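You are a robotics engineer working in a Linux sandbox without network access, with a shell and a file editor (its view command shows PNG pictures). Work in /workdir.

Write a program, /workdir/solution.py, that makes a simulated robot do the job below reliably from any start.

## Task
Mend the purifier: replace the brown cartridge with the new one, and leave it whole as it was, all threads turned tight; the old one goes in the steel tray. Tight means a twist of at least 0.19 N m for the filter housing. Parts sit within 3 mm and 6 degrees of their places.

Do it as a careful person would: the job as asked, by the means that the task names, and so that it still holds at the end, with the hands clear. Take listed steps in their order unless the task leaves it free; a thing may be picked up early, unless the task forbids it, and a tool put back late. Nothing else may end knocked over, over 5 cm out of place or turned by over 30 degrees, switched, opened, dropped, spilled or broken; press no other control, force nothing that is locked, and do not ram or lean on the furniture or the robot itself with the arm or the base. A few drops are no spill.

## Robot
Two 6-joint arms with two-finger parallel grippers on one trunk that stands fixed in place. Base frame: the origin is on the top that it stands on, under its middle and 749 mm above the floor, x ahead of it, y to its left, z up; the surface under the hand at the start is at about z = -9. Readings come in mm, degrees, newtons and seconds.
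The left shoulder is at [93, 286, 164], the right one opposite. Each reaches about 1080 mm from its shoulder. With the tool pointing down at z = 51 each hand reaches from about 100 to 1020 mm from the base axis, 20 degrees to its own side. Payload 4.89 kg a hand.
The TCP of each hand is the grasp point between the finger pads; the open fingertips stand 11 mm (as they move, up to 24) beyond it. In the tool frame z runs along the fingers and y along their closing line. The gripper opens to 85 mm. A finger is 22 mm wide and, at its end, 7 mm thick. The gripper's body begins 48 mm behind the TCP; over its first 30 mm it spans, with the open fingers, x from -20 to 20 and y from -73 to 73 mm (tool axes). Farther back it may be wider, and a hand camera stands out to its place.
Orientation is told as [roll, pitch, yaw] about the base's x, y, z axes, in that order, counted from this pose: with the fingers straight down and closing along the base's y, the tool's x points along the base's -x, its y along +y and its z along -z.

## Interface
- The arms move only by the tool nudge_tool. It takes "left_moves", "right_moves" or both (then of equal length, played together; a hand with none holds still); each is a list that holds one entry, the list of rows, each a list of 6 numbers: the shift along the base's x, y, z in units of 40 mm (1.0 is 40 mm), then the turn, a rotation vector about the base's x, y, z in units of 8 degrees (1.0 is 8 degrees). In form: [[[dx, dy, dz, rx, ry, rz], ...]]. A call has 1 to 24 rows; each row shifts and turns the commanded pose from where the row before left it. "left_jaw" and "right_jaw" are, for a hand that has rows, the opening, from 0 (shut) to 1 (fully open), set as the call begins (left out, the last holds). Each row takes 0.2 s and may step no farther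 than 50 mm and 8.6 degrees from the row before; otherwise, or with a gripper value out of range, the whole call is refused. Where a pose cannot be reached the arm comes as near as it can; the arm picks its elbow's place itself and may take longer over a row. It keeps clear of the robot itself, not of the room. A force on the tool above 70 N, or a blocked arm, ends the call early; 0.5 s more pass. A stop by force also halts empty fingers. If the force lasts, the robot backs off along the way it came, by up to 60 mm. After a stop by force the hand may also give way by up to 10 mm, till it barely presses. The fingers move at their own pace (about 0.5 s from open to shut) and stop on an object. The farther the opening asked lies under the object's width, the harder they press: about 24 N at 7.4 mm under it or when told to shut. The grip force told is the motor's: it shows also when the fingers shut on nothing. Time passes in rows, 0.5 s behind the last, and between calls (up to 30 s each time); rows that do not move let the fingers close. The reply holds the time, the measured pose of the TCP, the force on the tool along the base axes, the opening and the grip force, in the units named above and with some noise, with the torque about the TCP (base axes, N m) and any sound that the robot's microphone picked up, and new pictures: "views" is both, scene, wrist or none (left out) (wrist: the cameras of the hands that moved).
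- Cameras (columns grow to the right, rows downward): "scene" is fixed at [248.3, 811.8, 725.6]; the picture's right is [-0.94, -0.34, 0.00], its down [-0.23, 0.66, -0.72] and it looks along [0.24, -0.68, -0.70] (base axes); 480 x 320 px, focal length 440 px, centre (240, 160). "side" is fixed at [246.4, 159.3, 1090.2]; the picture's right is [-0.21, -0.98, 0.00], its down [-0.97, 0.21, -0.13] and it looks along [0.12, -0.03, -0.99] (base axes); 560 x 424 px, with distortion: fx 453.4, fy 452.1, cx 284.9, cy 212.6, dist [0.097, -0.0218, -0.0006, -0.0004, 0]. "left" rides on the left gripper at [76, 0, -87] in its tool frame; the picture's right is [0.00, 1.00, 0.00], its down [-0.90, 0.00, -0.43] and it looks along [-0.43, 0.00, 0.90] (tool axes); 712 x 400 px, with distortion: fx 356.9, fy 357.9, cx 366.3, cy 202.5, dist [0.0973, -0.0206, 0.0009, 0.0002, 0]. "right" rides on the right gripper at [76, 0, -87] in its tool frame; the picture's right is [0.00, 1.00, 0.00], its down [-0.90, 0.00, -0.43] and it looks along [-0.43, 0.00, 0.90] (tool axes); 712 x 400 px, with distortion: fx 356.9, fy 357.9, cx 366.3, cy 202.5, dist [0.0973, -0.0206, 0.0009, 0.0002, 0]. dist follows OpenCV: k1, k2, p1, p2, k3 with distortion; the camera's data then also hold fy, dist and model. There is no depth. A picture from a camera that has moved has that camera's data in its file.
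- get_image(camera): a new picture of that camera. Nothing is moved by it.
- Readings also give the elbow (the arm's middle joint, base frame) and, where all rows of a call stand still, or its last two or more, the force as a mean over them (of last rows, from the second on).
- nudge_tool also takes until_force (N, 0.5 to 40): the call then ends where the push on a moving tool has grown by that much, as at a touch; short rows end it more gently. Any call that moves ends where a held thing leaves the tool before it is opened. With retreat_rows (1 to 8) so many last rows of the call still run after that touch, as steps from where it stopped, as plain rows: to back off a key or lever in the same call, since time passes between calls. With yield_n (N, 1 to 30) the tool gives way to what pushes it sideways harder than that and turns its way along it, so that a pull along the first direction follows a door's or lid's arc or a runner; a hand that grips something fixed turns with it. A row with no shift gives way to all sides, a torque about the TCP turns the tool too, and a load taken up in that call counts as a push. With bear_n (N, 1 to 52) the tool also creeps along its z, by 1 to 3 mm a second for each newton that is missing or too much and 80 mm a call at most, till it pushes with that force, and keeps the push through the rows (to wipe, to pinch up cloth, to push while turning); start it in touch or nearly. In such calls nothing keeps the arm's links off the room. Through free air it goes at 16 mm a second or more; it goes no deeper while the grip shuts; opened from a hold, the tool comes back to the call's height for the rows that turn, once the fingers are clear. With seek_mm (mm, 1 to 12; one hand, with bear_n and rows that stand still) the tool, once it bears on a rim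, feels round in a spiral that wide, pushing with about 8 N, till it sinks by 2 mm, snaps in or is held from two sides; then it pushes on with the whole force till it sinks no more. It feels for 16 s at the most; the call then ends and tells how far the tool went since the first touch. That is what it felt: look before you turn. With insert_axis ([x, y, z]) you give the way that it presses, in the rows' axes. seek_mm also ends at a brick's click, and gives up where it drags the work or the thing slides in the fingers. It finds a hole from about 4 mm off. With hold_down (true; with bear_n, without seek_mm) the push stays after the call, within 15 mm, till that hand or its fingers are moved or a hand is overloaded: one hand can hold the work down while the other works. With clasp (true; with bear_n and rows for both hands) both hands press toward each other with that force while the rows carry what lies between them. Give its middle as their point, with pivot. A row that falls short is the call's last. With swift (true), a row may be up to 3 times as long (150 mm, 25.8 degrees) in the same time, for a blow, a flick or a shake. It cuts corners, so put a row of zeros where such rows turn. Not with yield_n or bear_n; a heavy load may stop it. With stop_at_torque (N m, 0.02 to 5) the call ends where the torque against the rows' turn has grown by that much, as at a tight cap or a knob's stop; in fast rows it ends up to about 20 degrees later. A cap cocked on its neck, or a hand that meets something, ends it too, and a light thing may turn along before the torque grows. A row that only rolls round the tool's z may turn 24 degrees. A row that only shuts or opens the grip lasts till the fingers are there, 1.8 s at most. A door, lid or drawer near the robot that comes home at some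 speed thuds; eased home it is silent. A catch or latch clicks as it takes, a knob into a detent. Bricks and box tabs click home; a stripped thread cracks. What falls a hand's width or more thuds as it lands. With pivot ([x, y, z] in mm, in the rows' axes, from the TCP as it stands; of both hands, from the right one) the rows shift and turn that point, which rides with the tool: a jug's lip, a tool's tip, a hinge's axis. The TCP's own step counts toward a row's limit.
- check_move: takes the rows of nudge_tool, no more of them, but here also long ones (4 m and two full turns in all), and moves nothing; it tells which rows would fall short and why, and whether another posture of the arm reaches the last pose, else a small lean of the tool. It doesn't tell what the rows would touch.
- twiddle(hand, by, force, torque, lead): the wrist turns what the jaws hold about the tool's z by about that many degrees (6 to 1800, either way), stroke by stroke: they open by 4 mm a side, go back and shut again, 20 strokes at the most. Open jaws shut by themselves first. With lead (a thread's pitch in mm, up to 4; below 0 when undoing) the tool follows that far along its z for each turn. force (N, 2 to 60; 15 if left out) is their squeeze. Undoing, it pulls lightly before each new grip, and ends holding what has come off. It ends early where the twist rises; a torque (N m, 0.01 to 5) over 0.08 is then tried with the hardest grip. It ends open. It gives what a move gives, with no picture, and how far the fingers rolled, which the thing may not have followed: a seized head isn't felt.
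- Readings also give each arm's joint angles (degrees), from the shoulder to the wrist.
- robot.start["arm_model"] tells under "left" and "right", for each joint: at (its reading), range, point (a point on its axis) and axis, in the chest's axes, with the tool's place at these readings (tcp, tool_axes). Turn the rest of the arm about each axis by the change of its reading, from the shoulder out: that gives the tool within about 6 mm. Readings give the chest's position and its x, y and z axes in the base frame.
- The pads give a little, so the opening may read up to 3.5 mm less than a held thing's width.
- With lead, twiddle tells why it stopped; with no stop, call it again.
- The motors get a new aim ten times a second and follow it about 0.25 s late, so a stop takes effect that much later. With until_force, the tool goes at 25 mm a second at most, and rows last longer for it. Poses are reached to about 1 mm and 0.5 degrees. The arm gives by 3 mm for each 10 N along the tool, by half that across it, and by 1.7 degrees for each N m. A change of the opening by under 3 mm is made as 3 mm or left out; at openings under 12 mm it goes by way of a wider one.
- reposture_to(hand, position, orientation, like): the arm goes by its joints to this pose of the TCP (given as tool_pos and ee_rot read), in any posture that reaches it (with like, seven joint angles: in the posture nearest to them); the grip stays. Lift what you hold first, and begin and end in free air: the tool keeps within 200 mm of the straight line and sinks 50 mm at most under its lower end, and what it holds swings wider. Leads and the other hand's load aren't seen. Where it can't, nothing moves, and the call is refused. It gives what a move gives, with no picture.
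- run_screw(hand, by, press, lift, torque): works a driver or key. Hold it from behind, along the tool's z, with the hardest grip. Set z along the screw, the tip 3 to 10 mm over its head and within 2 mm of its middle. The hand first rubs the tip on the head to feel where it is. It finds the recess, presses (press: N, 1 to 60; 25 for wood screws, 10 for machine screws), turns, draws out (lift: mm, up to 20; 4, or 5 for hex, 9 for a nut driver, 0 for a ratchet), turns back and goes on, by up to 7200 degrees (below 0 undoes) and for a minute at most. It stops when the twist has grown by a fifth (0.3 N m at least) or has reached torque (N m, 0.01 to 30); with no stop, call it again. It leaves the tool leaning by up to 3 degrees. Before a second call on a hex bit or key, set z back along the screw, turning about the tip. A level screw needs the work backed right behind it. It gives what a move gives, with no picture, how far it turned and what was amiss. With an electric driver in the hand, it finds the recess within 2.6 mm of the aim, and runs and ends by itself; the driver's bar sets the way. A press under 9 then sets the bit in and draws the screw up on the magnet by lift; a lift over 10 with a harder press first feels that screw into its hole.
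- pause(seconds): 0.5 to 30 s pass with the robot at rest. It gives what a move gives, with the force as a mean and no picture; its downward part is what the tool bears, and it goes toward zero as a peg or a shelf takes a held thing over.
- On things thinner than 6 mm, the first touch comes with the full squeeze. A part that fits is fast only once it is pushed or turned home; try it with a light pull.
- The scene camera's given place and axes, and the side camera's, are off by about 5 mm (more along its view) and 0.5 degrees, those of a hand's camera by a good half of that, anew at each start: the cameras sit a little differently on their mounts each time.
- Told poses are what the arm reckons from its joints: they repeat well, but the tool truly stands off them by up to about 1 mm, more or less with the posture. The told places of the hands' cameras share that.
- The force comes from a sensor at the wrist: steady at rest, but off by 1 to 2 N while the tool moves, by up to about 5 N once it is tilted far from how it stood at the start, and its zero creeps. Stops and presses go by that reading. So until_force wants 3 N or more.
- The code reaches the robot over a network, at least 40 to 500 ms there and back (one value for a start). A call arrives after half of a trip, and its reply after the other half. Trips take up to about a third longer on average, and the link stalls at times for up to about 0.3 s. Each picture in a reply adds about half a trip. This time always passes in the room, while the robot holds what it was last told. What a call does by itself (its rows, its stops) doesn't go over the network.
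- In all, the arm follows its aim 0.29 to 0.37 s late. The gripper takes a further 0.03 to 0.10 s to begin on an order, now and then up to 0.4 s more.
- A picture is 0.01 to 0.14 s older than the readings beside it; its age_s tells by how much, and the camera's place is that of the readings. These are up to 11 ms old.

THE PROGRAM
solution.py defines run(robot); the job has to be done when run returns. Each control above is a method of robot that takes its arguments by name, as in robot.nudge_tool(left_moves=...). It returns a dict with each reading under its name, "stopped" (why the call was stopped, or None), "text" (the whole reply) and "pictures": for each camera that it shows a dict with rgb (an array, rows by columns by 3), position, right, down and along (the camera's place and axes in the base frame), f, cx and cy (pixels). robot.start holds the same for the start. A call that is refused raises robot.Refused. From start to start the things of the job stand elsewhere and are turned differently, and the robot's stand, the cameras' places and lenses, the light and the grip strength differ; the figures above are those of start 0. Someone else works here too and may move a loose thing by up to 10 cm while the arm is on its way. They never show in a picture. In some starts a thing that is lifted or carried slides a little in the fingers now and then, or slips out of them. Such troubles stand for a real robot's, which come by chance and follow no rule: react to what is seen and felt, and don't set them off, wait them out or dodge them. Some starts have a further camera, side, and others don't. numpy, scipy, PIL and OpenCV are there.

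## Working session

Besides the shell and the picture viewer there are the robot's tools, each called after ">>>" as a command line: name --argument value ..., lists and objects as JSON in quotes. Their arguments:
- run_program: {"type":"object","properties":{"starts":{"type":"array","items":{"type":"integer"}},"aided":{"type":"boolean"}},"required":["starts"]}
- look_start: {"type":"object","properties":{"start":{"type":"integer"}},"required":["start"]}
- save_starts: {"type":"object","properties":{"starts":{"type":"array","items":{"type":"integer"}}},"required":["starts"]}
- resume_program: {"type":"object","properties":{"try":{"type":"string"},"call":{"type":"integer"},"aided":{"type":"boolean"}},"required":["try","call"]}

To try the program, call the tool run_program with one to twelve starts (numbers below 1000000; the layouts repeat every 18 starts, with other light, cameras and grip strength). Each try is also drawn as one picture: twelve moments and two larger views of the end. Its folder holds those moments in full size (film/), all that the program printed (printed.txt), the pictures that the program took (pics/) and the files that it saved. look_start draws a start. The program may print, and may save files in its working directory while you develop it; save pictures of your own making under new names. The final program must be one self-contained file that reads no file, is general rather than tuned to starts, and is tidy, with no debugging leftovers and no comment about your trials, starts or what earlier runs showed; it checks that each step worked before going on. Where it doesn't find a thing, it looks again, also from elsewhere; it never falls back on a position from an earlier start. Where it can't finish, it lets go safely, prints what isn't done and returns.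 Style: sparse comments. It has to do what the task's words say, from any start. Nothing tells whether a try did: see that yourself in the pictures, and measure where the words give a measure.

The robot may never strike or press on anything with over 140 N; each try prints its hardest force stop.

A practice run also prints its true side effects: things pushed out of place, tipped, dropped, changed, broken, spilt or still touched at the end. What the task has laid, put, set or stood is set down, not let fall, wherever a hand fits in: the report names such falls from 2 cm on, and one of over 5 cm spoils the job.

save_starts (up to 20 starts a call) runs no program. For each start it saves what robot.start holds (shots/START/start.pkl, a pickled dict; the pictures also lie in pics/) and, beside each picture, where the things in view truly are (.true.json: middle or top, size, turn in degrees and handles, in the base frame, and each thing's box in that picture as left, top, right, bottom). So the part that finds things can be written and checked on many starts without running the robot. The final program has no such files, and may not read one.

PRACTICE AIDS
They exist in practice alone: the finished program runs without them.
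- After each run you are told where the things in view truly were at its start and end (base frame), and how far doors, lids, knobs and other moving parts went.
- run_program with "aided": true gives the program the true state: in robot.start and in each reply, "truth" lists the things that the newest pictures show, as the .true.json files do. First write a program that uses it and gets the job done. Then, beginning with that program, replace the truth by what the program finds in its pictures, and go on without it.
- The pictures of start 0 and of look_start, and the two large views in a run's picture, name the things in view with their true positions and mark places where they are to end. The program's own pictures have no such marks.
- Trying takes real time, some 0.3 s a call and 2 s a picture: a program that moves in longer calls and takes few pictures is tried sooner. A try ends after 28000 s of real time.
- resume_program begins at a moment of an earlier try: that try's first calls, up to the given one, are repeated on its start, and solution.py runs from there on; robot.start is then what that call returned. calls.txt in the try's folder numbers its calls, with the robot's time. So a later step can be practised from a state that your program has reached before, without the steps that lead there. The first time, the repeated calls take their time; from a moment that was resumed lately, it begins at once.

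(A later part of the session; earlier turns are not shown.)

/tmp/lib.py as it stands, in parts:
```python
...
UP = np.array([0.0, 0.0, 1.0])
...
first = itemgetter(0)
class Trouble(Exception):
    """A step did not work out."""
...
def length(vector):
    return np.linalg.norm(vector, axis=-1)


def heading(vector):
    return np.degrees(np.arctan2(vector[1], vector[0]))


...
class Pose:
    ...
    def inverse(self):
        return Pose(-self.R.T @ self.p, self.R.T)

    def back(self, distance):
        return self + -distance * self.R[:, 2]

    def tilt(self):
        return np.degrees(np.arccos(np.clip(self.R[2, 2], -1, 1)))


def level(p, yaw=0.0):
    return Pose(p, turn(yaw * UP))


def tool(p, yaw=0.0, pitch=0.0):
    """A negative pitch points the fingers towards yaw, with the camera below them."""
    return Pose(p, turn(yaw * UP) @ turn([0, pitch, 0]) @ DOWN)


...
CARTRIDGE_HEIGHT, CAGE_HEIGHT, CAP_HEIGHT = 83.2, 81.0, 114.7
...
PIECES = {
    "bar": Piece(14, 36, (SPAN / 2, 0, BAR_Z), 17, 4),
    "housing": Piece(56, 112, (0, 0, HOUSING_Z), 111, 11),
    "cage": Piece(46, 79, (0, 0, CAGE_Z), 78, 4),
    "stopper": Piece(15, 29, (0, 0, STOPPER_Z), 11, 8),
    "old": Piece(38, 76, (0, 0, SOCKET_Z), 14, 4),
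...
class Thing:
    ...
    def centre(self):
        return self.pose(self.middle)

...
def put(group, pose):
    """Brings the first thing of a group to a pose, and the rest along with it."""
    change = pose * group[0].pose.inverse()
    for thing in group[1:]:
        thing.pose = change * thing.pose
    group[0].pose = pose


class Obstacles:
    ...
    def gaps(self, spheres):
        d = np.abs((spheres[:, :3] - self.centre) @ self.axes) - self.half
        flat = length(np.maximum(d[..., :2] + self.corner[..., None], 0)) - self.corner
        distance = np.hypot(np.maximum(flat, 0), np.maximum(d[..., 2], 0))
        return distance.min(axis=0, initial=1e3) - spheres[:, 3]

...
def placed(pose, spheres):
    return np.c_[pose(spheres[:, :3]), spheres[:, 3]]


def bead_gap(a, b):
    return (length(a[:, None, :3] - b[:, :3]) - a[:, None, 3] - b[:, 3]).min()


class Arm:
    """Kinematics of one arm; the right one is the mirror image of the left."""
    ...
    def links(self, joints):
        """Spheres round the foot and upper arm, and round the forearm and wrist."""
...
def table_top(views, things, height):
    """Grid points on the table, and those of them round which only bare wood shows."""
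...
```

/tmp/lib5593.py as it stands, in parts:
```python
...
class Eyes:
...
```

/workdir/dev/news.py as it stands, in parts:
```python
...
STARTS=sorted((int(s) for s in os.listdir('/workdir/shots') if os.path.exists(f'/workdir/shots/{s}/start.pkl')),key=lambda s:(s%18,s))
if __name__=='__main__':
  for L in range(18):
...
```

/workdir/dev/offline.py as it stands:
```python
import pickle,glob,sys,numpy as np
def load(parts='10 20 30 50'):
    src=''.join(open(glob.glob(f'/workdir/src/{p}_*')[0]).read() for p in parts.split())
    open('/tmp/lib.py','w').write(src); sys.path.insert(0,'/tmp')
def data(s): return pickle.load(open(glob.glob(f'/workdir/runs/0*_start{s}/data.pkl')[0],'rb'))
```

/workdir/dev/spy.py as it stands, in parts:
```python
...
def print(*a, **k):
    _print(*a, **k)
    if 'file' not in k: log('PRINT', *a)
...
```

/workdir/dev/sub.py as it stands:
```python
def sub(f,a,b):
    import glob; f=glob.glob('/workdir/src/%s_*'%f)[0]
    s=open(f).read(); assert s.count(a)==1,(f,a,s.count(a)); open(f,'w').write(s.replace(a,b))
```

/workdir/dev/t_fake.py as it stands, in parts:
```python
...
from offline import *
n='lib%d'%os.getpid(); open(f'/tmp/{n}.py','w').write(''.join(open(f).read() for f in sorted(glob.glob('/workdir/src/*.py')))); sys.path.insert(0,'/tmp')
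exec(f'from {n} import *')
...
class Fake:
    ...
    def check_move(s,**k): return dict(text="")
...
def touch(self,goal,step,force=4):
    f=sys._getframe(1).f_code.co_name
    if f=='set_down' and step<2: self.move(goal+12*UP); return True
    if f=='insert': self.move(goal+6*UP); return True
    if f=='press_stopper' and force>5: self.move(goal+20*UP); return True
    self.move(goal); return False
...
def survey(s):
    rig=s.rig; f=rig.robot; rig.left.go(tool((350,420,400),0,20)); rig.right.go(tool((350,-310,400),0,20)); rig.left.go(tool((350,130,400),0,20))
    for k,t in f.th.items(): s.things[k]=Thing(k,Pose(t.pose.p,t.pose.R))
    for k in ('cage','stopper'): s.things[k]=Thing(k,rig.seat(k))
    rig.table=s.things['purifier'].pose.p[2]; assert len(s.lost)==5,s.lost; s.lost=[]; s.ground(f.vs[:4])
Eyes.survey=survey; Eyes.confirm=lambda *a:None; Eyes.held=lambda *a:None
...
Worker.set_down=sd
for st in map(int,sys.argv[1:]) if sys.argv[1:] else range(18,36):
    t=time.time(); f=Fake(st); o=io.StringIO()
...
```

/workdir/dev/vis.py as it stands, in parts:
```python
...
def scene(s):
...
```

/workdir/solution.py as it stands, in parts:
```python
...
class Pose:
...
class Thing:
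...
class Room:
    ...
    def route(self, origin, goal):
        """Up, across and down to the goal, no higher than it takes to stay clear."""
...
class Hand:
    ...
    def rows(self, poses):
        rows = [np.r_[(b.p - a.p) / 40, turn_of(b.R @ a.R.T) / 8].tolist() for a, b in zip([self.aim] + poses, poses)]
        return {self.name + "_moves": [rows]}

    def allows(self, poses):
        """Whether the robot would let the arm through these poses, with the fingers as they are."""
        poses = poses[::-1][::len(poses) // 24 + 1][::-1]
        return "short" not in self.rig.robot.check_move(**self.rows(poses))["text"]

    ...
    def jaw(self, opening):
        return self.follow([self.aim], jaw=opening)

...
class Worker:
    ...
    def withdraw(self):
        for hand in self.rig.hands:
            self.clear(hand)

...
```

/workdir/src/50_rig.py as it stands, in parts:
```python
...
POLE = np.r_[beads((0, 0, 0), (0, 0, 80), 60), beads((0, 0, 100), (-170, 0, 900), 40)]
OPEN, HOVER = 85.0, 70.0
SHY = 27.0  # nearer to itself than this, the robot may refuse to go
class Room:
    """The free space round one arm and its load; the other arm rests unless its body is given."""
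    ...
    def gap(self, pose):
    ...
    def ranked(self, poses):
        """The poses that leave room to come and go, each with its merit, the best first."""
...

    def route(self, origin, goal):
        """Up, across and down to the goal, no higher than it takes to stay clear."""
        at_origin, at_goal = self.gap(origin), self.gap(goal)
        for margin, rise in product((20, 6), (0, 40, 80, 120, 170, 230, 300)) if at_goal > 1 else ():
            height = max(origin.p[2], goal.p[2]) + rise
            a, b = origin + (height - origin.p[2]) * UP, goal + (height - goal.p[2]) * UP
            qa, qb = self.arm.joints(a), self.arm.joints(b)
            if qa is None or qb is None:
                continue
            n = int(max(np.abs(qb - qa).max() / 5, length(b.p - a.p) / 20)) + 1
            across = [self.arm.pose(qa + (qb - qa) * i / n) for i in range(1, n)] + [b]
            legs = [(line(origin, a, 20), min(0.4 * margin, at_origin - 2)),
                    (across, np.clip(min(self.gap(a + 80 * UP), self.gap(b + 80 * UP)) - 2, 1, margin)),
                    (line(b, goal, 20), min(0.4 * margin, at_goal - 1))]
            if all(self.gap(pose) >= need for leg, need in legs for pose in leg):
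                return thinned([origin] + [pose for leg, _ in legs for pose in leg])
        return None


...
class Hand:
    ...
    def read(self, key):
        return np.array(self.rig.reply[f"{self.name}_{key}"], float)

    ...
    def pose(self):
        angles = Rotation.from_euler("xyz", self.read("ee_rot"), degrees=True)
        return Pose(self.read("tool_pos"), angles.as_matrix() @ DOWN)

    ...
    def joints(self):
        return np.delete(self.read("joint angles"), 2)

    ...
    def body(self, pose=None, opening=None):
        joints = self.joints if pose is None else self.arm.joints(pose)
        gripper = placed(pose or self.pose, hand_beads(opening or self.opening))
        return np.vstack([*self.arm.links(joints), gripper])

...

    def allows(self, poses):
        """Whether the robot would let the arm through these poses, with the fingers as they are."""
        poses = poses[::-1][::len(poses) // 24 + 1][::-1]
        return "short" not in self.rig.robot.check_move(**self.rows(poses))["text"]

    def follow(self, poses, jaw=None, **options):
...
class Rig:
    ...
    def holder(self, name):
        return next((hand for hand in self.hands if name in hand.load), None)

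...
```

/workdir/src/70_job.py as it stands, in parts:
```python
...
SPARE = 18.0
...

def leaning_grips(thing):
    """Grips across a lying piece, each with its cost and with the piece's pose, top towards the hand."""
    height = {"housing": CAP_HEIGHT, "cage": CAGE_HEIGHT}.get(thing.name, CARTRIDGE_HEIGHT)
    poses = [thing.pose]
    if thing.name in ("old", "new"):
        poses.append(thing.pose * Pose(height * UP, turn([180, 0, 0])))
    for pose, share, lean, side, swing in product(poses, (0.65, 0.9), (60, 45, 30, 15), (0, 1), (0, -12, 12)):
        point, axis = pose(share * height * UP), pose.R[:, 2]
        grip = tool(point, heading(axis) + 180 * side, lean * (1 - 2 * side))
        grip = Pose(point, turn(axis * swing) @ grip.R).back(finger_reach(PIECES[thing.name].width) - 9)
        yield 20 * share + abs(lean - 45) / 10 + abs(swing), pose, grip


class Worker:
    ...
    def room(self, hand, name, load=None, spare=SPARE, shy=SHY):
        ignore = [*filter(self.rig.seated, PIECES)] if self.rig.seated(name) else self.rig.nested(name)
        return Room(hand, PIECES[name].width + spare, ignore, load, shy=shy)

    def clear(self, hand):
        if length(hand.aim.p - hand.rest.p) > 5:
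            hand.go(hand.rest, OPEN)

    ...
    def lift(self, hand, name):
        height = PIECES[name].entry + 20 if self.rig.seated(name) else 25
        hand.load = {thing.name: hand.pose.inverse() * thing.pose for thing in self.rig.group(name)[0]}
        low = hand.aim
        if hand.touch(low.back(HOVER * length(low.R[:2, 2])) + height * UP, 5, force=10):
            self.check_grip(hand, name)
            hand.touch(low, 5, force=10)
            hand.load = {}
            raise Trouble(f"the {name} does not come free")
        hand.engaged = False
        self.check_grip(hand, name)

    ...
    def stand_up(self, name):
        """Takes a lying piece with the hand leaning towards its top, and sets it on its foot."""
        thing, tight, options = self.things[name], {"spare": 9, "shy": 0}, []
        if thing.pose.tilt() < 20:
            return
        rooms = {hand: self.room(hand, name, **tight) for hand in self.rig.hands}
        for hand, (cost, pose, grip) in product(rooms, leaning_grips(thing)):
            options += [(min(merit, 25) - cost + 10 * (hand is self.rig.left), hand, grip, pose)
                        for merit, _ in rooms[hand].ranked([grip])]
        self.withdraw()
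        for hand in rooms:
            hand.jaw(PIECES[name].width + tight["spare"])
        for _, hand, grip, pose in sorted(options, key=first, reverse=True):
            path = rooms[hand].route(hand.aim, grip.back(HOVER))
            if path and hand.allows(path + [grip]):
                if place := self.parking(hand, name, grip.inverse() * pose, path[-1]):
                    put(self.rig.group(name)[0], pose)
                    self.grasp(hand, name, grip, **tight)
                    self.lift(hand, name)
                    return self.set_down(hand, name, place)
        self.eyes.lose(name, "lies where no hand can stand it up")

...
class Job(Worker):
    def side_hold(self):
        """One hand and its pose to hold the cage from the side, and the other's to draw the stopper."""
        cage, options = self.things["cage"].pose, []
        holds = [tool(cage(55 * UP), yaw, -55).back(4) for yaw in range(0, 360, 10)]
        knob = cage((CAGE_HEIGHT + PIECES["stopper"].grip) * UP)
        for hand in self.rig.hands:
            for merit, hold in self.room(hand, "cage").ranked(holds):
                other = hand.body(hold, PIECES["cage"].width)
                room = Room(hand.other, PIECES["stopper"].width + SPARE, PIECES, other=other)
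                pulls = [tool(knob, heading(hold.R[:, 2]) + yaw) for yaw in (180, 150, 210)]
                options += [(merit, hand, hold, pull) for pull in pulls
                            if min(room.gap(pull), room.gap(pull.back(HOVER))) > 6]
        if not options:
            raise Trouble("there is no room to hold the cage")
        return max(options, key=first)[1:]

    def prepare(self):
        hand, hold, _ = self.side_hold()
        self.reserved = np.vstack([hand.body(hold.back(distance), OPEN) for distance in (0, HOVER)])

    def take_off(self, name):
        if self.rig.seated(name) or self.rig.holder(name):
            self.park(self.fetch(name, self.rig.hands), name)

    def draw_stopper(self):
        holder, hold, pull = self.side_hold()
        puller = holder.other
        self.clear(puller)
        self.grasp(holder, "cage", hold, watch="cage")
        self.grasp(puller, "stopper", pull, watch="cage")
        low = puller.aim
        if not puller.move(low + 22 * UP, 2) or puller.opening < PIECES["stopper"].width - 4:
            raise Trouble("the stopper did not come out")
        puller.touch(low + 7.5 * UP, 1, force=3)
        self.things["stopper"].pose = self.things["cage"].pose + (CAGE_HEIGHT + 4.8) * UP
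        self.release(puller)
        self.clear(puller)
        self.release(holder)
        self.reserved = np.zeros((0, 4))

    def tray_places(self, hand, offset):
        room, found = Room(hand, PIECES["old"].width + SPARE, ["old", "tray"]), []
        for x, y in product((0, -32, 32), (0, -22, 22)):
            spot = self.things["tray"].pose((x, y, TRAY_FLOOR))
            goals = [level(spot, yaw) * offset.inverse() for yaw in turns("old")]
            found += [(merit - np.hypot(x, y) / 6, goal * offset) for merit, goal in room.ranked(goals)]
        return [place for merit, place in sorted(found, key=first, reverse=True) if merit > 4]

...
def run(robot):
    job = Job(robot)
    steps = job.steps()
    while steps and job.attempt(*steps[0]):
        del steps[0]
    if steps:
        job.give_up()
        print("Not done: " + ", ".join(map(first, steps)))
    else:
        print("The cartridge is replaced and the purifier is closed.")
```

```bash
cd /workdir/dev && cat > t_h.py <<'E'
import sys
src=open('t_fake.py').read(); exec(src[:src.index('for st in map')])
for st in range(18,36):
    j=Job(Fake(st)); j.eyes.survey(); cage=j.things['cage'].pose; knob=cage((CAGE_HEIGHT+29)*UP); o=[]
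    for pitch in (-55,-65):
      best=[]
      holds=[tool(cage(55*UP),yaw,pitch).back(4) for yaw in range(0,360,10)]
      for hand in j.rig.hands:
        for merit,hold in j.room(hand,'cage').ranked(holds):
            other=hand.body(hold,46); room=Room(hand.other,33,PIECES,other=other,shy=0)
            for yaw in range(0,360,30):
                pull=tool(knob,heading(hold.R[:,2])+yaw); g=min(room.gap(pull),room.gap(pull.back(70)))
                if g>0:
                    n=len(room.gripper); best.append((round(min(g,merit)),round(merit),round(g),round(min(bead_gap(placed(p,room.gripper),other[:-n]) for p in (pull,pull.back(70)))),hand.name[0],round(heading(hold.R[:,2])),yaw))
      o.append((len(best),sorted(best)[-1:],sorted(best,key=lambda b:min(b[1],b[2],b[3]-27))[-1:]))
    print(st-18,*o)
E
python3 t_h.py
```

```text
0 (92, [(9, 32, 9, 88, 'l', -110, 210)], [(9, 17, 9, 57, 'l', -150, 210)]) (94, [(12, 31, 12, 106, 'l', -110, 240)], [(12, 19, 12, 54, 'l', -140, 330)])
1 (42, [(9, 31, 9, 55, 'l', -130, 150)], [(9, 11, 9, 52, 'l', -160, 210)]) (45, [(12, 28, 12, 74, 'l', -130, 300)], [(12, 23, 12, 47, 'l', -150, 330)])
2 (36, [(9, 18, 9, 62, 'l', -130, 150)], [(9, 11, 9, 60, 'l', -140, 210)]) (57, [(12, 19, 12, 75, 'l', -130, 300)], [(12, 12, 12, 51, 'l', -140, 330)])
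3 (60, [(9, 26, 9, 55, 'l', -130, 210)], [(9, 16, 9, 39, 'l', -110, 210)]) (35, [(4, 4, 12, 64, 'l', -120, 300)], [(4, 4, 12, 47, 'l', -130, 330)])
4 (65, [(9, 33, 9, 133, 'l', -90, 210)], [(9, 26, 9, 62, 'l', -130, 330)]) (79, [(12, 32, 12, 139, 'l', -100, 210)], [(12, 17, 12, 74, 'l', -130, 330)])
5 (79, [(9, 23, 9, 58, 'l', -150, 210)], [(9, 13, 9, 60, 'r', -170, 210)]) (45, [(12, 23, 12, 90, 'l', -150, 210)], [(12, 13, 12, 62, 'r', -170, 300)])
6 (106, [(9, 32, 9, 106, 'l', -110, 210)], [(9, 15, 9, 52, 'r', -160, 210)]) (91, [(12, 32, 12, 120, 'l', -110, 210)], [(12, 22, 12, 52, 'l', -160, 330)])
7 (77, [(9, 20, 9, 84, 'l', -120, 210)], [(9, 13, 9, 51, 'r', -150, 210)]) (35, [(12, 19, 12, 102, 'l', -120, 240)], [(12, 19, 12, 66, 'l', -130, 330)])
8 (101, [(9, 32, 9, 92, 'l', -100, 210)], [(9, 20, 9, 51, 'l', -160, 210)]) (94, [(12, 27, 12, 119, 'l', -90, 240)], [(12, 20, 12, 71, 'l', -110, 330)])
9 (143, [(9, 31, 9, 76, 'l', -120, 210)], [(9, 13, 9, 44, 'r', 150, 330)]) (93, [(12, 31, 12, 94, 'l', -130, 210)], [(12, 14, 12, 56, 'r', 150, 330)])
10 (88, [(9, 28, 9, 74, 'l', -120, 210)], [(9, 10, 9, 53, 'l', -160, 210)]) (56, [(12, 24, 12, 94, 'l', -130, 210)], [(12, 13, 12, 64, 'l', -120, 330)])
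11 (100, [(9, 31, 9, 72, 'l', -120, 210)], [(9, 13, 9, 83, 'r', 160, 210)]) (69, [(12, 31, 12, 95, 'l', -120, 240)], [(12, 22, 12, 53, 'l', -140, 330)])
12 (78, [(9, 23, 9, 59, 'l', -140, 210)], [(9, 11, 9, 45, 'l', -120, 330)]) (34, [(12, 22, 12, 79, 'l', -150, 300)], [(12, 22, 12, 47, 'l', -150, 330)])
13 (167, [(9, 32, 9, 127, 'l', -110, 210)], [(9, 13, 9, 88, 'r', 140, 210)]) (113, [(12, 31, 12, 104, 'l', -140, 240)], [(12, 14, 12, 94, 'l', -120, 330)])
14 (74, [(9, 32, 9, 114, 'l', -100, 210)], [(9, 11, 9, 61, 'l', -150, 210)]) (68, [(12, 32, 12, 128, 'l', -100, 210)], [(12, 13, 12, 59, 'l', -140, 330)])
15 (103, [(9, 32, 9, 85, 'l', -130, 210)], [(9, 9, 9, 61, 'r', 120, 330)]) (45, [(12, 31, 12, 104, 'l', -130, 240)], [(12, 16, 12, 66, 'l', -140, 330)])
16 (6, [(8, 8, 9, 22, 'l', -140, 180)], [(3, 8, 3, 40, 'l', -140, 300)]) (0, [], [])
17 (12, [(9, 23, 9, 29, 'l', -140, 210)], [(3, 9, 3, 39, 'l', -130, 300)]) (0, [], [])
```

```bash
cd /workdir/dev && cat > t_h.py <<'E'
import sys
src=open('t_fake.py').read(); exec(src[:src.index('for st in map')])
def why(room,pose):
    q=room.arm.joints(pose)
    if q is None:
        L=room.arm.limits.copy(); room.arm.limits=L*0+[-999,999]; q=room.arm.joints(pose); room.arm.limits=L
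        return 'ik' if q is None else 'j%d'%np.argmax((q<L[:,0])|(q>L[:,1]))
    inner,outer=room.arm.links(q); hand=placed(pose,room.carried); whole=np.r_[inner,outer,hand]
    g={n[:2]:Obstacles([t]).gaps(whole).min() for n,t in j.things.items() if n in('purifier','leaflet','stand','new','tray')}
    g.update(po=bead_gap(whole,POLE),se=bead_gap(hand,inner)-27,ot=bead_gap(whole,room.other)-27,el=6*(158-q[2]))
    k=min(g,key=g.get); return '%s%d'%(k,g[k])
for st in range(18,36):
    j=Job(Fake(st)); j.eyes.survey(); print(st-18,*['%s %d,%d/%d'%(n[:2],*j.things[n].pose.p[:2],heading(j.things[n].pose.R[:,0])) for n in('purifier','leaflet','stand','tray')])
    if st<34: continue
    cage=j.things['cage'].pose
    for hand in j.rig.hands:
      room=j.room(hand,'cage')
      for pitch in (-45,-55,-70):
        print(hand.name[0],pitch,' '.join('%d:%s'%(yaw,why(room,tool(cage(55*UP),yaw,pitch).back(4))) for yaw in range(-180,180,20)))
E
python3 t_h.py
```

```text
0 pu 389,164/-135 le 493,81/-103 st 398,379/-130 tr 281,-192/-83
1 pu 235,189/-89 le 399,-10/-80 st 205,321/-76 tr 312,-238/-78
2 pu 227,176/-55 le 476,60/-95 st 336,398/-76 tr 347,-154/-66
3 pu 290,259/-99 le 475,165/-79 st 286,474/-108 tr 398,-145/-119
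4 pu 349,81/-115 le 458,-61/-86 st 356,292/-114 tr 251,-293/-119
5 pu 252,156/-89 le 456,86/-114 st 388,351/-86 tr 217,-210/-74
6 pu 287,92/-102 le 385,-142/-87 st 309,315/-112 tr 174,-256/-118
7 pu 224,121/-69 le 399,179/-76 st 210,364/-63 tr 256,-213/-42
8 pu 403,200/-139 le 466,18/-106 st 449,346/-109 tr 250,-223/-69
9 pu 258,154/-127 le 445,164/-83 st 334,397/-86 tr 301,-197/-76
10 pu 297,167/-74 le 496,182/-88 st 312,423/-82 tr 387,-152/-81
11 pu 260,167/-127 le 418,35/-85 st 288,405/-121 tr 278,-211/-99
12 pu 265,185/-81 le 492,57/-84 st 360,328/-99 tr 362,-151/-73
13 pu 272,28/-137 le 433,-100/-104 st 391,284/-91 tr 245,-358/-138
14 pu 362,117/-134 le 459,49/-104 st 348,393/-127 tr 263,-206/-103
15 pu 362,68/-151 le 456,-20/-104 st 440,259/-78 tr 184,-267/-69
16 pu 230,257/-52 le 441,73/-84 st 312,420/-104 tr 269,-185/-89
l -45 -180:j5 -160:pu-4 -140:pu11 -120:se-24 -100:se-80 -80:ik -60:ik -40:ik -20:ik 0:ik 20:j2 40:pu8 60:pu-7 80:pu-17 100:pu-9 120:pu-20 140:pu-18 160:j5
l -55 -180:j5 -160:j5 -140:pu12 -120:se-27 -100:se-78 -80:ik -60:ik -40:ik -20:ik 0:ik 20:j2 40:j4 60:pu-6 80:pu-21 100:pu-20 120:pu-32 140:pu-26 160:j5
l -70 -180:j5 -160:j5 -140:j5 -120:j5 -100:se-67 -80:ik -60:ik -40:ik -20:ik 0:ik 20:j2 40:j4 60:j4 80:pu-22 100:pu-27 120:pu-45 140:j5 160:j5
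r -45 -180:pu-17 -160:pu-4 -140:pu11 -120:j2 -100:ik -80:ot-36 -60:ot-59 -40:ot-112 -20:ot-97 0:ot-93 20:ot-67 40:ot-49 60:ot-42 80:ot-25 100:pu-9 120:pu-20 140:pu-18 160:pu-11
r -55 -180:pu-20 -160:pu-1 -140:ik -120:ik -100:ik -80:ik -60:ot-47 -40:ot-98 -20:j4 0:j4 20:ot-74 40:ot-50 60:ot-40 80:pu-21 100:pu-20 120:pu-32 140:pu-26 160:pu-20
r -70 -180:pu-21 -160:j2 -140:ik -120:ik -100:ik -80:ik -60:ik -40:j4 -20:j4 0:j4 20:j4 40:ot-45 60:ot-32 80:pu-22 100:pu-27 120:pu-45 140:j4 160:pu-27
17 pu 251,283/-80 le 492,59/-81 st 321,447/-88 tr 286,-119/-119
l -45 -180:j5 -160:j5 -140:pu27 -120:se-6 -100:se-59 -80:se-92 -60:ik -40:ik -20:ik 0:ik 20:ik 40:j2 60:pu-16 80:pu-9 100:pu-21 120:pu-9 140:pu-16 160:j5
l -55 -180:j5 -160:j5 -140:pu27 -120:se-9 -100:se-62 -80:se-105 -60:ik -40:ik -20:ik 0:ik 20:ik 40:j2 60:pu-22 80:pu-20 100:pu-35 120:pu-20 140:pu-22 160:j5
l -70 -180:j5 -160:j5 -140:j5 -120:j5 -100:se-56 -80:j2 -60:ik -40:ik -20:ik 0:ik 20:ik 40:j4 60:j4 80:pu-45 100:pu-45 120:pu-30 140:j5 160:j5
r -45 -180:pu3 -160:pu16 -140:ik -120:ik -100:ik -80:ik -60:ot-28 -40:ot-97 -20:ot-109 0:ot-106 20:ot-65 40:ot-38 60:ot-27 80:ot-17 100:pu-21 120:pu-9 140:pu-16 160:pu-13
r -55 -180:pu5 -160:pu18 -140:ik -120:ik -100:ik -80:ik -60:ik -40:ot-81 -20:j4 0:j4 20:ot-85 40:ot-46 60:ot-28 80:pu-20 100:pu-35 120:pu-20 140:pu-22 160:pu-14
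r -70 -180:pu5 -160:ik -140:ik -120:ik -100:ik -80:ik -60:ik -40:j4 -20:j4 0:j4 20:j4 40:ot-45 60:ot-25 80:pu-45 100:pu-45 120:pu-30 140:j4 160:pu-12
```

```bash
cd /workdir/dev && cat > t_h.py <<'E'
import sys
src=open('t_fake.py').read(); exec(src[:src.index('for st in map')])
W=[]
for st in (34,35,18):
    j=Job(Fake(st)); j.eyes.survey(); W.append((float(j.rig.table),{n:(t.pose.p.tolist(),t.pose.R.tolist()) for n,t in j.things.items()}))
open('/workdir/solution.py','w').write(''.join(open(f).read() for f in sorted(glob.glob('/workdir/src/*.py')))+'''
W=%r
import pickle
def run(robot):
  out=[]
  j=Job(robot); j.withdraw()
  for w,(table,T) in enumerate(W):
    j.rig.table=table
    for n,(p,R) in T.items(): j.things[n]=Thing(n,Pose(p,R))
    cage=j.things['cage'].pose; knob=cage((CAGE_HEIGHT+29)*UP)
    for hand in j.rig.hands:
      hand.jaw(64); hand.other.jaw(33); R1=j.room(hand,'cage')
      for side,pitch in ((0,45),(0,55),(0,65),(1,60),(1,70),(1,80)):
        holds=[tool(cage(55*UP),yaw+180*side,pitch*(2*side-1)).back(4) for yaw in range(0,360,10)]
        rk=R1.ranked(holds)
        for merit,hold in rk[::len(rk)//3+1]:
            other=hand.body(hold,46); room=Room(hand.other,33,PIECES,other=other,shy=0); p1=R1.route(hand.aim,hold.back(70)); o=[]
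            if not p1: continue
            for yaw in range(0,360,30):
                pull=tool(knob,heading(hold.R[:,2])+yaw); g=min(room.gap(pull),room.gap(pull.back(70)))
                p2=g>2 and room.route(hand.other.aim,pull.back(70))
                if p2:
                    a=p1[::-1][::len(p1)//10+1][::-1]+[hold]; b=p2[::-1][::len(p2)//10+1][::-1]+[pull]
                    t=robot.check_move(**hand.rows(a+[hold]*len(b)),**hand.other.rows([hand.other.aim]*len(a)+b))['text']
                    n=len(room.gripper); o.append('%%d:%%d/%%d%%s'%%(yaw,g,min(bead_gap(placed(p,room.gripper),other[:-n]) for p in (pull,pull.back(70))),'-' if 'short' in t else '+'))
            print(w,hand.name[0],side,pitch,round(heading(hold.R[:,2])),'m%%d'%%merit,hand.allows(p1+[hold]),*o)
'''%W)
E
python3 t_h.py
```

```text
(no output)
```

>>> run_program --starts '[43]' --aided true

```text
start 43: the program ran to its end; ended at 88 s after 201 calls; force stops 0; side effects: none; picture: runs/024_start43/film.png
truly, at the start (base frame, mm): purifier base middle [251.0, 51.0, 84.0], turned -69.0 degrees; new cartridge middle [176.0, 473.0, 10.0], turned 28.0 degrees; carbon block middle [258.0, 33.0, 77.0], turned -69.0 degrees; guard cage middle [224.0, 121.0, 81.0], turned -69.0 degrees; guard cage middle [258.0, 33.0, 81.0], turned -69.0 degrees; locking bar middle [241.0, 77.0, 155.0], turned -69.0 degrees; filter housing middle [224.0, 121.0, 90.0], turned -69.0 degrees; filter housing middle [258.0, 33.0, 90.0], turned -69.0 degrees; brown cartridge middle [224.0, 121.0, 77.0], turned -69.0 degrees; scrap top [256.0, -213.0, -4.0], turned -42.0 degrees; purifier leaflet middle [492.0, 202.0, 124.0], turned -76.0 degrees
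truly, at the end (base frame, mm): purifier base middle [251.0, 51.0, 84.0], turned -69.0 degrees; new cartridge middle [176.0, 473.0, 10.0], turned 28.0 degrees; carbon block middle [258.0, 33.0, 77.0], turned -69.0 degrees; guard cage middle [224.0, 121.0, 81.0], turned -69.0 degrees; guard cage middle [258.0, 33.0, 81.0], turned -69.0 degrees; locking bar middle [241.0, 77.0, 155.0], turned -69.0 degrees; filter housing middle [224.0, 121.0, 90.0], turned -69.0 degrees; filter housing middle [258.0, 33.0, 90.0], turned -69.0 degrees; brown cartridge middle [224.0, 121.0, 77.0], turned -69.0 degrees; scrap top [256.0, -213.0, -4.0], turned -42.0 degrees; purifier leaflet middle [492.0, 202.0, 124.0], turned -76.0 degrees
0 l 0 45 -140 m7 True 180:5/12- 210:3/12-
0 l 0 45 -150 m1 True 150:2/2- 180:2/9- 210:2/9-
0 l 0 55 -140 m8 True 60:3/14- 180:8/22+ 210:8/14- 240:3/14- 300:3/40+ 330:8/16+
0 l 0 55 50 m1 True
0 l 1 60 -140 m12 True
0 l 1 60 -150 m6 True
0 l 1 70 -140 m11 True
0 l 1 70 -150 m6 True
0 l 1 80 -140 m9 True
0 l 1 80 -160 m2 True
1 l 0 45 -140 m23 True 150:2/2- 180:3/9- 210:3/9-
1 l 0 45 -130 m12 True 180:5/13+ 210:3/13-
1 l 0 55 -140 m22 True 60:3/25- 180:8/16+ 210:8/29+ 240:3/25- 300:3/46+ 330:8/13+
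1 l 0 55 -130 m8 True 60:3/14- 180:8/22+ 210:8/12- 240:3/14- 300:3/39+ 330:8/17+
1 l 1 60 -140 m26 True
1 l 1 60 -170 m11 True
1 l 1 70 -140 m25 True
1 l 1 70 -160 m20 True
1 l 1 70 -130 m7 True
1 l 1 80 -150 m25 True
1 l 1 80 -160 m20 True
1 l 1 80 -130 m5 True
2 l 0 45 -100 m32 True 150:3/74+ 180:5/83+ 210:3/83+
2 l 0 45 -150 m31 True 150:3/23+ 180:5/23+ 210:3/23+
2 l 0 45 -170 m11 True 150:3/9+ 180:3/9- 210:3/9-
2 l 0 55 -110 m31 True 0:6/34+ 30:8/25+ 60:3/38+ 120:3/73+ 150:8/81+ 180:8/87+ 210:8/87+ 240:3/87+ 300:3/73+ 330:8/67+
2 l 0 55 -100 m26 True 0:6/48+ 30:8/40+ 60:3/51+ 120:3/83+ 150:8/91+ 180:8/100+ 210:8/100+ 240:3/100+ 300:3/83+
2 l 0 55 130 m3 True
2 l 0 65 -110 m31 True 0:11/49+ 30:12/45+ 60:11/66+ 90:11/92+ 120:11/90+ 150:12/100+ 180:11/105+ 210:12/105+ 240:11/105+ 270:11/92+ 300:11/90+ 330:12/76+
2 l 0 65 -140 m19 True 0:11/30+ 30:12/32+ 60:11/61+ 90:11/78+ 120:11/80+ 150:12/91+ 180:11/91+ 210:12/91+ 240:11/89+ 270:11/78+ 300:11/80+ 330:12/54+
2 l 0 65 120 m0 True
2 l 1 60 -140 m34 True
2 l 1 60 -100 m33 True
2 l 1 60 120 m2 True
2 l 1 70 -140 m34 True 150:4/107+ 180:13/107+ 210:4/107+
2 l 1 70 -110 m34 True 150:4/112+ 180:13/116+ 210:4/116+
2 l 1 70 -80 m19 True 150:4/137+ 180:13/148+ 210:4/148+
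2 l 1 80 -130 m34 True 30:6/79+ 60:4/103+ 120:4/95+ 150:17/107+ 180:17/107+ 210:17/107+ 240:4/107+ 300:4/107+ 330:6/87+
2 l 1 80 -110 m34 True 30:6/78+ 60:4/108+ 120:4/125+ 150:17/139+ 180:17/140+ 210:17/140+ 240:4/131+ 300:4/125+ 330:6/91+
2 l 1 80 -100 m10 True 30:6/79+ 60:4/107+ 120:4/126+ 150:17/140+ 180:17/141+ 210:17/141+ 240:4/134+ 300:4/126+
2 r 0 45 150 m7 True 150:3/71+ 180:5/71+ 210:3/65+
2 r 0 45 160 m2 True 150:3/58+ 180:5/58+ 210:3/54+
2 r 0 55 130 m5 True 0:6/59+ 60:3/107+ 120:3/119+ 150:8/124+ 180:8/124+ 210:8/114+ 240:3/107+ 300:3/72+ 330:8/59+
2 r 0 65 120 m1 True 0:11/92+ 30:12/105+ 60:11/136+ 90:11/135+ 120:11/143+ 150:12/160+ 180:11/160+ 210:12/147+ 240:11/136+ 270:11/135+ 300:11/111+ 330:12/94+
2 r 1 60 120 m0 True
```

```bash
cd /workdir/dev && cat > t_h.py <<'E'
import sys
src=open('t_fake.py').read(); exec(src[:src.index('for st in map')])
def why(room,pose):
    q=room.arm.joints(pose)
    if q is None:
        L=room.arm.limits.copy(); room.arm.limits=L*0+[-999,999]; q=room.arm.joints(pose); room.arm.limits=L
        return 'ik' if q is None else 'j%d'%np.argmax((q<L[:,0])|(q>L[:,1]))
    inner,outer=room.arm.links(q); hand=placed(pose,room.carried); whole=np.r_[inner,outer,hand]
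    g={n[:2]:Obstacles([t]).gaps(whole).min() for n,t in j.things.items() if n in('purifier','leaflet','stand','tray','bar','housing')}
    g.update(po=bead_gap(whole,POLE),se=bead_gap(hand,inner)-27,ot=bead_gap(whole,room.other)-27,el=6*(158-q[2]))
    k=min(g,key=g.get); return '%s%d'%(k,g[k])
j=Job(Fake(24)); j.eyes.survey(); j.prepare(); h=j.rig.left
g=Worker.grasp
def grasp(s,hand,n,grip,**k): print('grip',grip.p,grip.R[:,2],hand.arm.joints(grip),hand.arm.joints(grip.back(70))); g(s,hand,n,grip,**k)
Worker.grasp=grasp
try: j.stand_up('new')
except Trouble as e: print(e)
print(h.arm.limits.T,h.joints); room=Room(h,38,load=h.load)
print([why(room,h.aim+z*UP) for z in range(0,300,30)])
E
python3 t_h.py
```

```text
grip [230.51 276.26  22.69] [-0.53 -0.46 -0.71] [-20.46  -2.78 149.11 103.21  75.63  14.84] [-23.64  -5.84 140.25  90.75  77.82  12.47]
PARK l new [140  50]
the left hand has no free way to [132.  55. 129.]
[[-166.  -91.   22.  -62.   22. -171.]
 [ 166.  108.  158.  269.  143.  171.]] [-22.8   -9.2  140.89  88.16  77.24  13.09]
['se13', 'se-7', 'se-20', 'se-27', 'se-21', 'se-8', 'se11', 'se27', 'se37', 'se46']
```

```bash
cd /workdir/dev && python3 - <<'E'
from sub import sub
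sub(50,'''    def route(self, origin, goal):
        """Up, across and down to the goal, no higher than it takes to stay clear."""
        at_origin, at_goal = self.gap(origin), self.gap(goal)
        for margin, rise in product((20, 6), (0, 40, 80, 120, 170, 230, 300)) if at_goal > 1 else ():
            height = max(origin.p[2], goal.p[2]) + rise
            a, b = origin + (height - origin.p[2]) * UP, goal + (height - goal.p[2]) * UP
''','''    def raised(self, pose, height, slant):
        outward = (pose.p - self.arm.root * self.arm.mirror) * [1, 1, 0]
        return pose + (height - pose.p[2]) * (UP + slant * outward / length(outward))

    def route(self, origin, goal):
        """Up, across and down to the goal, no higher than it takes to stay clear."""
        at_origin, at_goal = self.gap(origin), self.gap(goal)
        ways = product(((0, 0), (0.6, 0), (0, 0.6)), (20, 6), (0, 40, 80, 120, 170, 230, 300))
        for slants, margin, rise in ways if at_goal > 1 else ():
            height = max(origin.p[2], goal.p[2]) + rise
            a, b = self.raised(origin, height, slants[0]), self.raised(goal, height, slants[1])
''')
sub(70,"if hand.touch(low.back(HOVER * length(low.R[:2, 2])) + height * UP, 5, force=10):","if hand.touch(lifted(low, height), 5, force=10):")
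sub(70,"grip.inverse() * pose, path[-1]):","grip.inverse() * pose, lifted(grip, 25)):")
sub(70,'''def leaning_grips(thing):''','''def lifted(grip, height):
    """A leaning hand also draws back the way it came."""
    return grip.back(HOVER * length(grip.R[:2, 2])) + height * UP


def leaning_grips(thing):''')
s=open('/workdir/src/70_job.py').read()
a=s.index("    def side_hold(self"); b=s.index("    def take_off(self")
sub(70,s[a:b],'''    def pulls(self, holder, hold):
        """The other hand's grips on the stopper while the cage is held, each with its merit, the best first."""
        knob = self.things["cage"].pose((CAGE_HEIGHT + PIECES["stopper"].grip) * UP)
        body = holder.body(hold, PIECES["cage"].width)
        room = Room(holder.other, PIECES["stopper"].width + SPARE, PIECES, other=body, shy=0)
        pulls = [tool(knob, heading(hold.R[:, 2]) + yaw) for yaw in (180, 150, 210, 30, 330)]
        return sorted(((min(bead_gap(placed(pull, room.gripper), body[:-len(room.gripper)]) - SHY, 30), pull, room)
                       for pull in pulls if min(room.gap(pull), room.gap(pull.back(HOVER))) > 6),
                      key=first, reverse=True)

    def side_hold(self):
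        """A hand and its pose to hold the cage from the side."""
        holds = [tool(self.things["cage"].pose(55 * UP), yaw, pitch).back(4)
                 for yaw, pitch in product(range(0, 360, 5), (-55, -65))]
        options = [(min(merit, pull[0] + 10) + 30 * abs(hold.R[2, 2]), hand, hold) for hand in self.rig.hands
                   for merit, hold in self.room(hand, "cage").ranked(holds) for pull in self.pulls(hand, hold)[:1]]
        if not options:
            raise Trouble("there is no room to hold the cage")
        return max(options, key=first)[1:]

    def prepare(self):
        hand, hold = self.side_hold()
        self.reserved = np.vstack([hand.body(hold.back(distance), OPEN) for distance in (0, HOVER)])

''')
sub(70,'''        holder, hold, pull = self.side_hold()
        puller = holder.other
        self.clear(puller)
        self.grasp(holder, "cage", hold, watch="cage")
        self.grasp(puller, "stopper", pull, watch="cage")
''','''        holder, hold = self.side_hold()
        puller = holder.other
        self.clear(puller)
        self.grasp(holder, "cage", hold, watch="cage")
        puller.jaw(PIECES["stopper"].width + SPARE)
        pull = next((pull for _, pull, room in self.pulls(holder, holder.aim) if puller.reaches(pull, room)), None)
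        if pull is None:
            holder.failed.append(hold)
            raise Trouble("the hands are in each other's way")
        self.grasp(puller, "stopper", pull, watch="cage", shy=0)
''')
sub(70,'''            path = rooms[hand].route(hand.aim, grip.back(HOVER))
            if path and hand.allows(path + [grip]):
''','''            if hand.reaches(grip, rooms[hand]):
''')
sub(50,'''    def allows(self, poses):
        """Whether the robot would let the arm through these poses, with the fingers as they are."""
        poses = poses[::-1][::len(poses) // 24 + 1][::-1]
        return "short" not in self.rig.robot.check_move(**self.rows(poses))["text"]
''','''    def reaches(self, grip, room):
        """Whether there is a way to a grip that the robot allows, with the fingers as they are."""
        path = room.route(self.aim, grip.back(HOVER))
        if path is None:
            return False
        sparse = path[::-1][::len(path) // 23 + 1][::-1]
        return "short" not in self.rig.robot.check_move(**self.rows(sparse + [grip]))["text"]
''')
E
cat > t_mc.py <<'E'
import sys
src=open('t_fake.py').read(); exec(src[:src.index('for st in map')])
import functools
@functools.cache
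def base(st):
    d,th,vs=vis.scene(st); top=table_top(vs[:4],list(th.values()),th['purifier'].pose.p[2])[0]
    for v in vs[:4]: v.rgb=v.rgb*0+np.float32([150,110,60]); v.tensor=v.tensor*0
    return d,th,vs[:4],top
def make(seed):
    r=np.random.default_rng(seed); f=Fake.__new__(Fake)
    d,th,f.vs,f.top=base(18+seed%18); f.start=dict(d['start']); f.r=dict(f.start); f.arms={h:Arm(h,f.start) for h in('left','right')}; f.turned=0
    while 1:
        f.th=T={n:Thing(n,t.pose) for n,t in th.items()}; c=r.normal(0,(20,30,0))
        for g,s,a in ((['purifier','housing','bar','old'],12,12),(['leaflet'],15,5),(['tray'],15,15),(['stand','new'] if T['new'].pose.tilt()<20 else ['stand'],15,15))+(((['new'],25,60),) if T['new'].pose.tilt()>20 else ()):
            m=Pose(T[g[0]].centre); put([T[n] for n in g],m*level(c+r.normal(0,(s,s,0)),r.normal(0,a))*m.inverse()*T[g[0]].pose)
        N=['purifier','leaflet','tray','stand']+['new']*int(T['new'].pose.tilt()>20)
        gap=min(Obstacles([T[a]]).gaps(np.c_[T[b].pose(np.vstack([p.corners for p in T[b].parts])),np.zeros(192*len(T[b].parts))]).min() for a in N for b in N if a!=b)
        if gap>25 and T['purifier'].centre[0]>240 and min(length((T[n].centre-(60,420,0))[:2]) for n in('new','stand'))>160: return f
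sv=Eyes.survey
def survey2(s):
    sv(s); ok={tuple(p[:2]) for p in s.rig.robot.top}; s.bare=s.bare[[all((p[0]+a,p[1]+b) in ok for a,b in((20,0),(-20,0),(0,20),(0,-20))) for p in s.bare]]
Eyes.survey=survey2
if __name__=='__main__':
  for seed in range(*map(int,sys.argv[1:])):
    t=time.time(); f=make(seed); o=io.StringIO()
    try:
        with contextlib.redirect_stdout(o): run(f)
    except AssertionError as e: o.write('Trying ASSERT %s'%str(e)[:100])
    L=[l for l in o.getvalue().split('\n') if l.startswith('Trying')]; P=f.th['purifier'].pose
    print(seed,'ok' if 'is replaced' in o.getvalue() else 'FAIL','%d,%d/%d'%(*P.p[:2],heading(P.R[:,0])),round(time.time()-t),*list(dict.fromkeys(L))[:2],flush=True)
E
(for i in 18 27; do python3 t_fake.py $(seq $i $((i+8))) & done; wait) | sort -n | cut -c1-200; (OMP_NUM_THREADS=1 timeout 450 python3 t_mc.py 0 144 2 > /tmp/a.txt & OMP_NUM_THREADS=1 timeout 450 python3 t_mc.py 1 144 2 > /tmp/b.txt; wait); cat /tmp/a.txt /tmp/b.txt | wc -l;  cat /tmp/a.txt /tmp/b.txt | grep Trying | cut -c1-220
```

```text
0 269 4.9  l bar [220 190]  l housing [380 -40]  l cage [310 280]  l old [ 281 -192] ok 
1 303 5.1  l new [460 290]  l bar [370 440]  l housing [ 210 -100]  l cage [350 300]  l old [ 312 -238] ok 
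2 257 4.4  l bar [130  80]  l housing [400 180]  l cage [340 270]  l old [ 347 -154] ok 
3 310 5.6  l new [400  90]  l bar [130 150]  l housing [400 180]  l cage [410 450]  l old [ 398 -145] ok 
4 294 5.0  l new [200  90]  l bar [470 230]  l housing [140  10]  l cage [260 200]  l old [ 270 -304] ok 
5 261 4.3  l bar [380  80]  l housing [140 130]  l cage [380 220]  l old [ 229 -173] ok 
6 304 5.2  l new [140  50]  l bar [440 160]  l housing [160 130]  l cage [440 270]  r old [ 208 -238] ok 
7 283 5.1  l new [150 -40]  l bar [360  90]  l housing [ 410 -100]  l cage [300 260]  l old [ 256 -213] ok 
8 304 5.4  l new [270 250]  l bar [380   0]  l housing [320 340]  l cage [580 340]  l old [ 271 -215] ok 
9 299 5.7  l new [330  20]  l bar [380 100]  l housing [270 -50]  l cage [330 270]  l old [ 301 -197] ok 
10 259 5.1  l bar [170 120]  l housing [200 -30]  l cage [410 270]  l old [ 387 -152] ok 
11 287 5.6  l new [330  30]  l bar [270 -50]  l housing [460 350]  l cage [330 280]  l old [ 278 -211] ok 
12 263 4.8  l bar [140 100]  l housing [410 120]  l cage [390 210]  l old [ 362 -151] ok 
13 276 5.2  l bar [350 -90]  l housing [130  80]  l cage [390 100]  l old [ 269 -337] ok 
14 305 5.4  l new [220 180]  l bar [150 110]  l housing [270 250]  l cage [420 250]  l old [ 263 -206] ok 
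15 266 4.7  l bar [250 170]  l housing [ 350 -100]  l cage [300 270]  r old [ 193 -229] ok 
16 279 4.3  l bar [150 140]  l housing [230  10]  l cage [350 300]  l old [ 269 -185] ok 
17 313 4.6  l new [390 220]  l bar [150 140]  l housing [490 350]  l cage [380 320]  l old [ 286 -119] ok 
144
6 FAIL 290,35/-97 4 Trying to put the brown cartridge in the tray: the old leaves no room for a hand Trying ASSERT ['old']
8 FAIL 405,271/-132 6 Trying to draw the stopper: the hands are in each other's way
52 FAIL 209,267/-49 1 Trying to find the things: there is no room to hold the cage
62 FAIL 442,241/-147 5 Trying to draw the stopper: the hands are in each other's way
96 FAIL 252,84/-84 3 Trying to put the brown cartridge in the tray: the old leaves no room for a hand Trying ASSERT ['old']
116 FAIL 378,267/-123 4 Trying to draw the stopper: the hands are in each other's way
124 FAIL 251,306/-67 1 Trying to find the things: there is no room to hold the cage
132 FAIL 300,113/-104 2 Trying to put the brown cartridge in the tray: the old leaves no room for a hand Trying ASSERT ['old']
3 FAIL 352,163/-123 2 Trying to take the locking bar off: the left hand has no free way to [327. 124. 245.]
15 FAIL 333,25/-168 4 Trying to find the things: there is no room to hold the cage
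33 FAIL 371,31/-152 3 Trying to put the brown cartridge in the tray: the old leaves no room for a hand Trying ASSERT ['old']
35 FAIL 259,321/-97 5 Trying to stand the new cartridge up: the new lies where no hand can stand it up Trying ASSERT ['new']
51 FAIL 369,34/-160 3 Trying to put the brown cartridge in the tray: the old leaves no room for a hand Trying ASSERT ['old']
87 FAIL 332,46/-141 2 Trying to put the brown cartridge in the tray: the old leaves no room for a hand Trying ASSERT ['old']
89 FAIL 284,318/-103 5 Trying to draw the stopper: the hands are in each other's way
107 FAIL 359,306/-110 4 Trying to draw the stopper: the hands are in each other's way
123 FAIL 348,59/-158 3 Trying to put the brown cartridge in the tray: the old leaves no room for a hand Trying ASSERT ['old']
143 FAIL 237,306/-81 1 Trying to find the things: there is no room to hold the cage
```

```bash
cd /workdir/dev && python3 - <<'E'
from sub import sub
sub(50,'''        ways = product(((0, 0), (0.6, 0), (0, 0.6)), (20, 6), (0, 40, 80, 120, 170, 230, 300))
''','''        ways = product(SLANTS, (20, 6), (0, 40, 80, 120, 170, 230, 300))
''')
sub(50,'''OPEN, HOVER = 85.0, 70.0
''','''OPEN, HOVER = 85.0, 70.0
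SLANTS = (0, 0), (0.6, 0), (0, 0.6), (-0.6, 0), (0, -0.6)
''')
E
cat > t_h.py <<'E'
from t_mc import *
def why(room,pose,ign=()):
    q=room.arm.joints(pose)
    if q is None:
        L=room.arm.limits.copy(); room.arm.limits=L*0+[-999,999]; q=room.arm.joints(pose); room.arm.limits=L
        return 'ik' if q is None else 'j%d'%np.argmax((q<L[:,0])|(q>L[:,1]))
    inner,outer=room.arm.links(q); hand=placed(pose,room.carried); whole=np.r_[inner,outer,hand]
    g={n[:2]:Obstacles([t]).gaps(whole).min() for n,t in j.things.items() if n in('purifier','leaflet','stand','tray') and n not in ign}
    g.update(po=bead_gap(whole,POLE),se=bead_gap(hand,inner)-27,ot=bead_gap(whole,room.other)-27,el=6*(158-q[2]))
    k=min(g,key=g.get); return '%s%d'%(k,g[k])
for seed in (6,96,132,33,51,87,123):
    j=Job(make(seed)); j.eyes.survey(); T=j.things['tray'].pose; P=j.things['old'].pose; print(seed,T.p.round(),P.p.round())
    for h in j.rig.hands:
        room=Room(h,56); print('  ',h.name[0],len(j.tray_places(h,tool(76*UP).inverse())),*[why(room,tool(T(79*UP),y),['tray']) for y in range(0,360,60)],'|',len(j.room(h,'old').ranked([tool(P(76*UP),y) for y in range(0,360,30)])),*[why(room,tool(P(76*UP),y)) for y in range(0,360,60)])
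E
python3 t_h.py; for s in 8 62 116 3 89 107 35; do python3 t_mc.py $s $((s+1)); done
```

```text
6 [ 196. -312.   -6.] [291.  36.  37.]
   l 0 ot-95 ot-47 ot-36 ot-31 ot-47 ot-69 | 12 pu10 pu28 pu33 pu10 pu43 pu33
   r 0 j2 j2 j2 j2 j2 j2 | 12 pu10 tr18 tr18 pu10 tr18 tr18
96 [ 157. -261.   -6.] [252.  84.  37.]
   l 0 ot-86 ot-91 ot-88 ot-75 ot-80 ot-88 | 12 pu10 pu34 pu29 pu10 pu34 pu41
   r 0 j2 j2 j2 j2 j2 j2 | 11 pu10 pu34 pu29 pu10 j5 tr35
132 [ 165. -265.   -6.] [301. 113.  37.]
   l 0 ot-88 ot-83 ot-79 ot-68 ot-75 ot-79 | 11 pu12 pu25 pu28 pu12 pu47 pu28
   r 0 j2 j2 j2 j2 j2 j2 | 11 pu12 pu25 pu28 pu12 j5 pu28
33 [ 182. -269.   -7.] [371.  32.  36.]
   l 0 ot-102 ot-69 j5 ot-54 ot-62 ot-63 | 11 pu31 pu34 pu10 pu39 pu36 pu10
   r 0 j2 j2 j2 j2 j2 j2 | 12 pu31 pu34 pu10 tr35 tr35 pu10
51 [ 177. -281.   -7.] [370.  34.  36.]
   l 0 ot-100 ot-70 ot-62 ot-58 ot-69 ot-62 | 11 pu27 pu30 pu11 pu45 pu30 pu11
   r 0 j2 j2 j2 j2 j2 j2 | 12 tr18 tr18 pu11 tr18 tr18 pu11
87 [ 193. -290.   -7.] [333.  47.  36.]
   l 0 ot-102 ot-53 j5 ot-41 ot-53 ot-57 | 11 pu32 pu28 pu11 pu32 pu43 pu11
   r 0 j2 j2 j2 j2 j2 j2 | 12 tr25 tr25 pu11 tr25 tr25 pu11
123 [ 141. -260.   -7.] [348.  59.  36.]
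   l 0 ot-89 ot-96 ot-100 ot-89 ot-89 ot-100 | 11 pu27 pu32 pu11 pu44 pu32 pu11
   r 0 j2 j2 j2 j2 j2 j2 | 12 tr20 tr20 pu11 tr20 tr20 pu11
8 ok 405,271/-132 4
62 ok 442,241/-147 4
116 ok 378,267/-123 4
3 ok 352,163/-123 4
89 ok 284,318/-103 8
107 ok 359,306/-110 4
35 FAIL 259,321/-97 7 Trying to stand the new cartridge up: the new lies where no hand can stand it up Trying ASSERT ['new']
```

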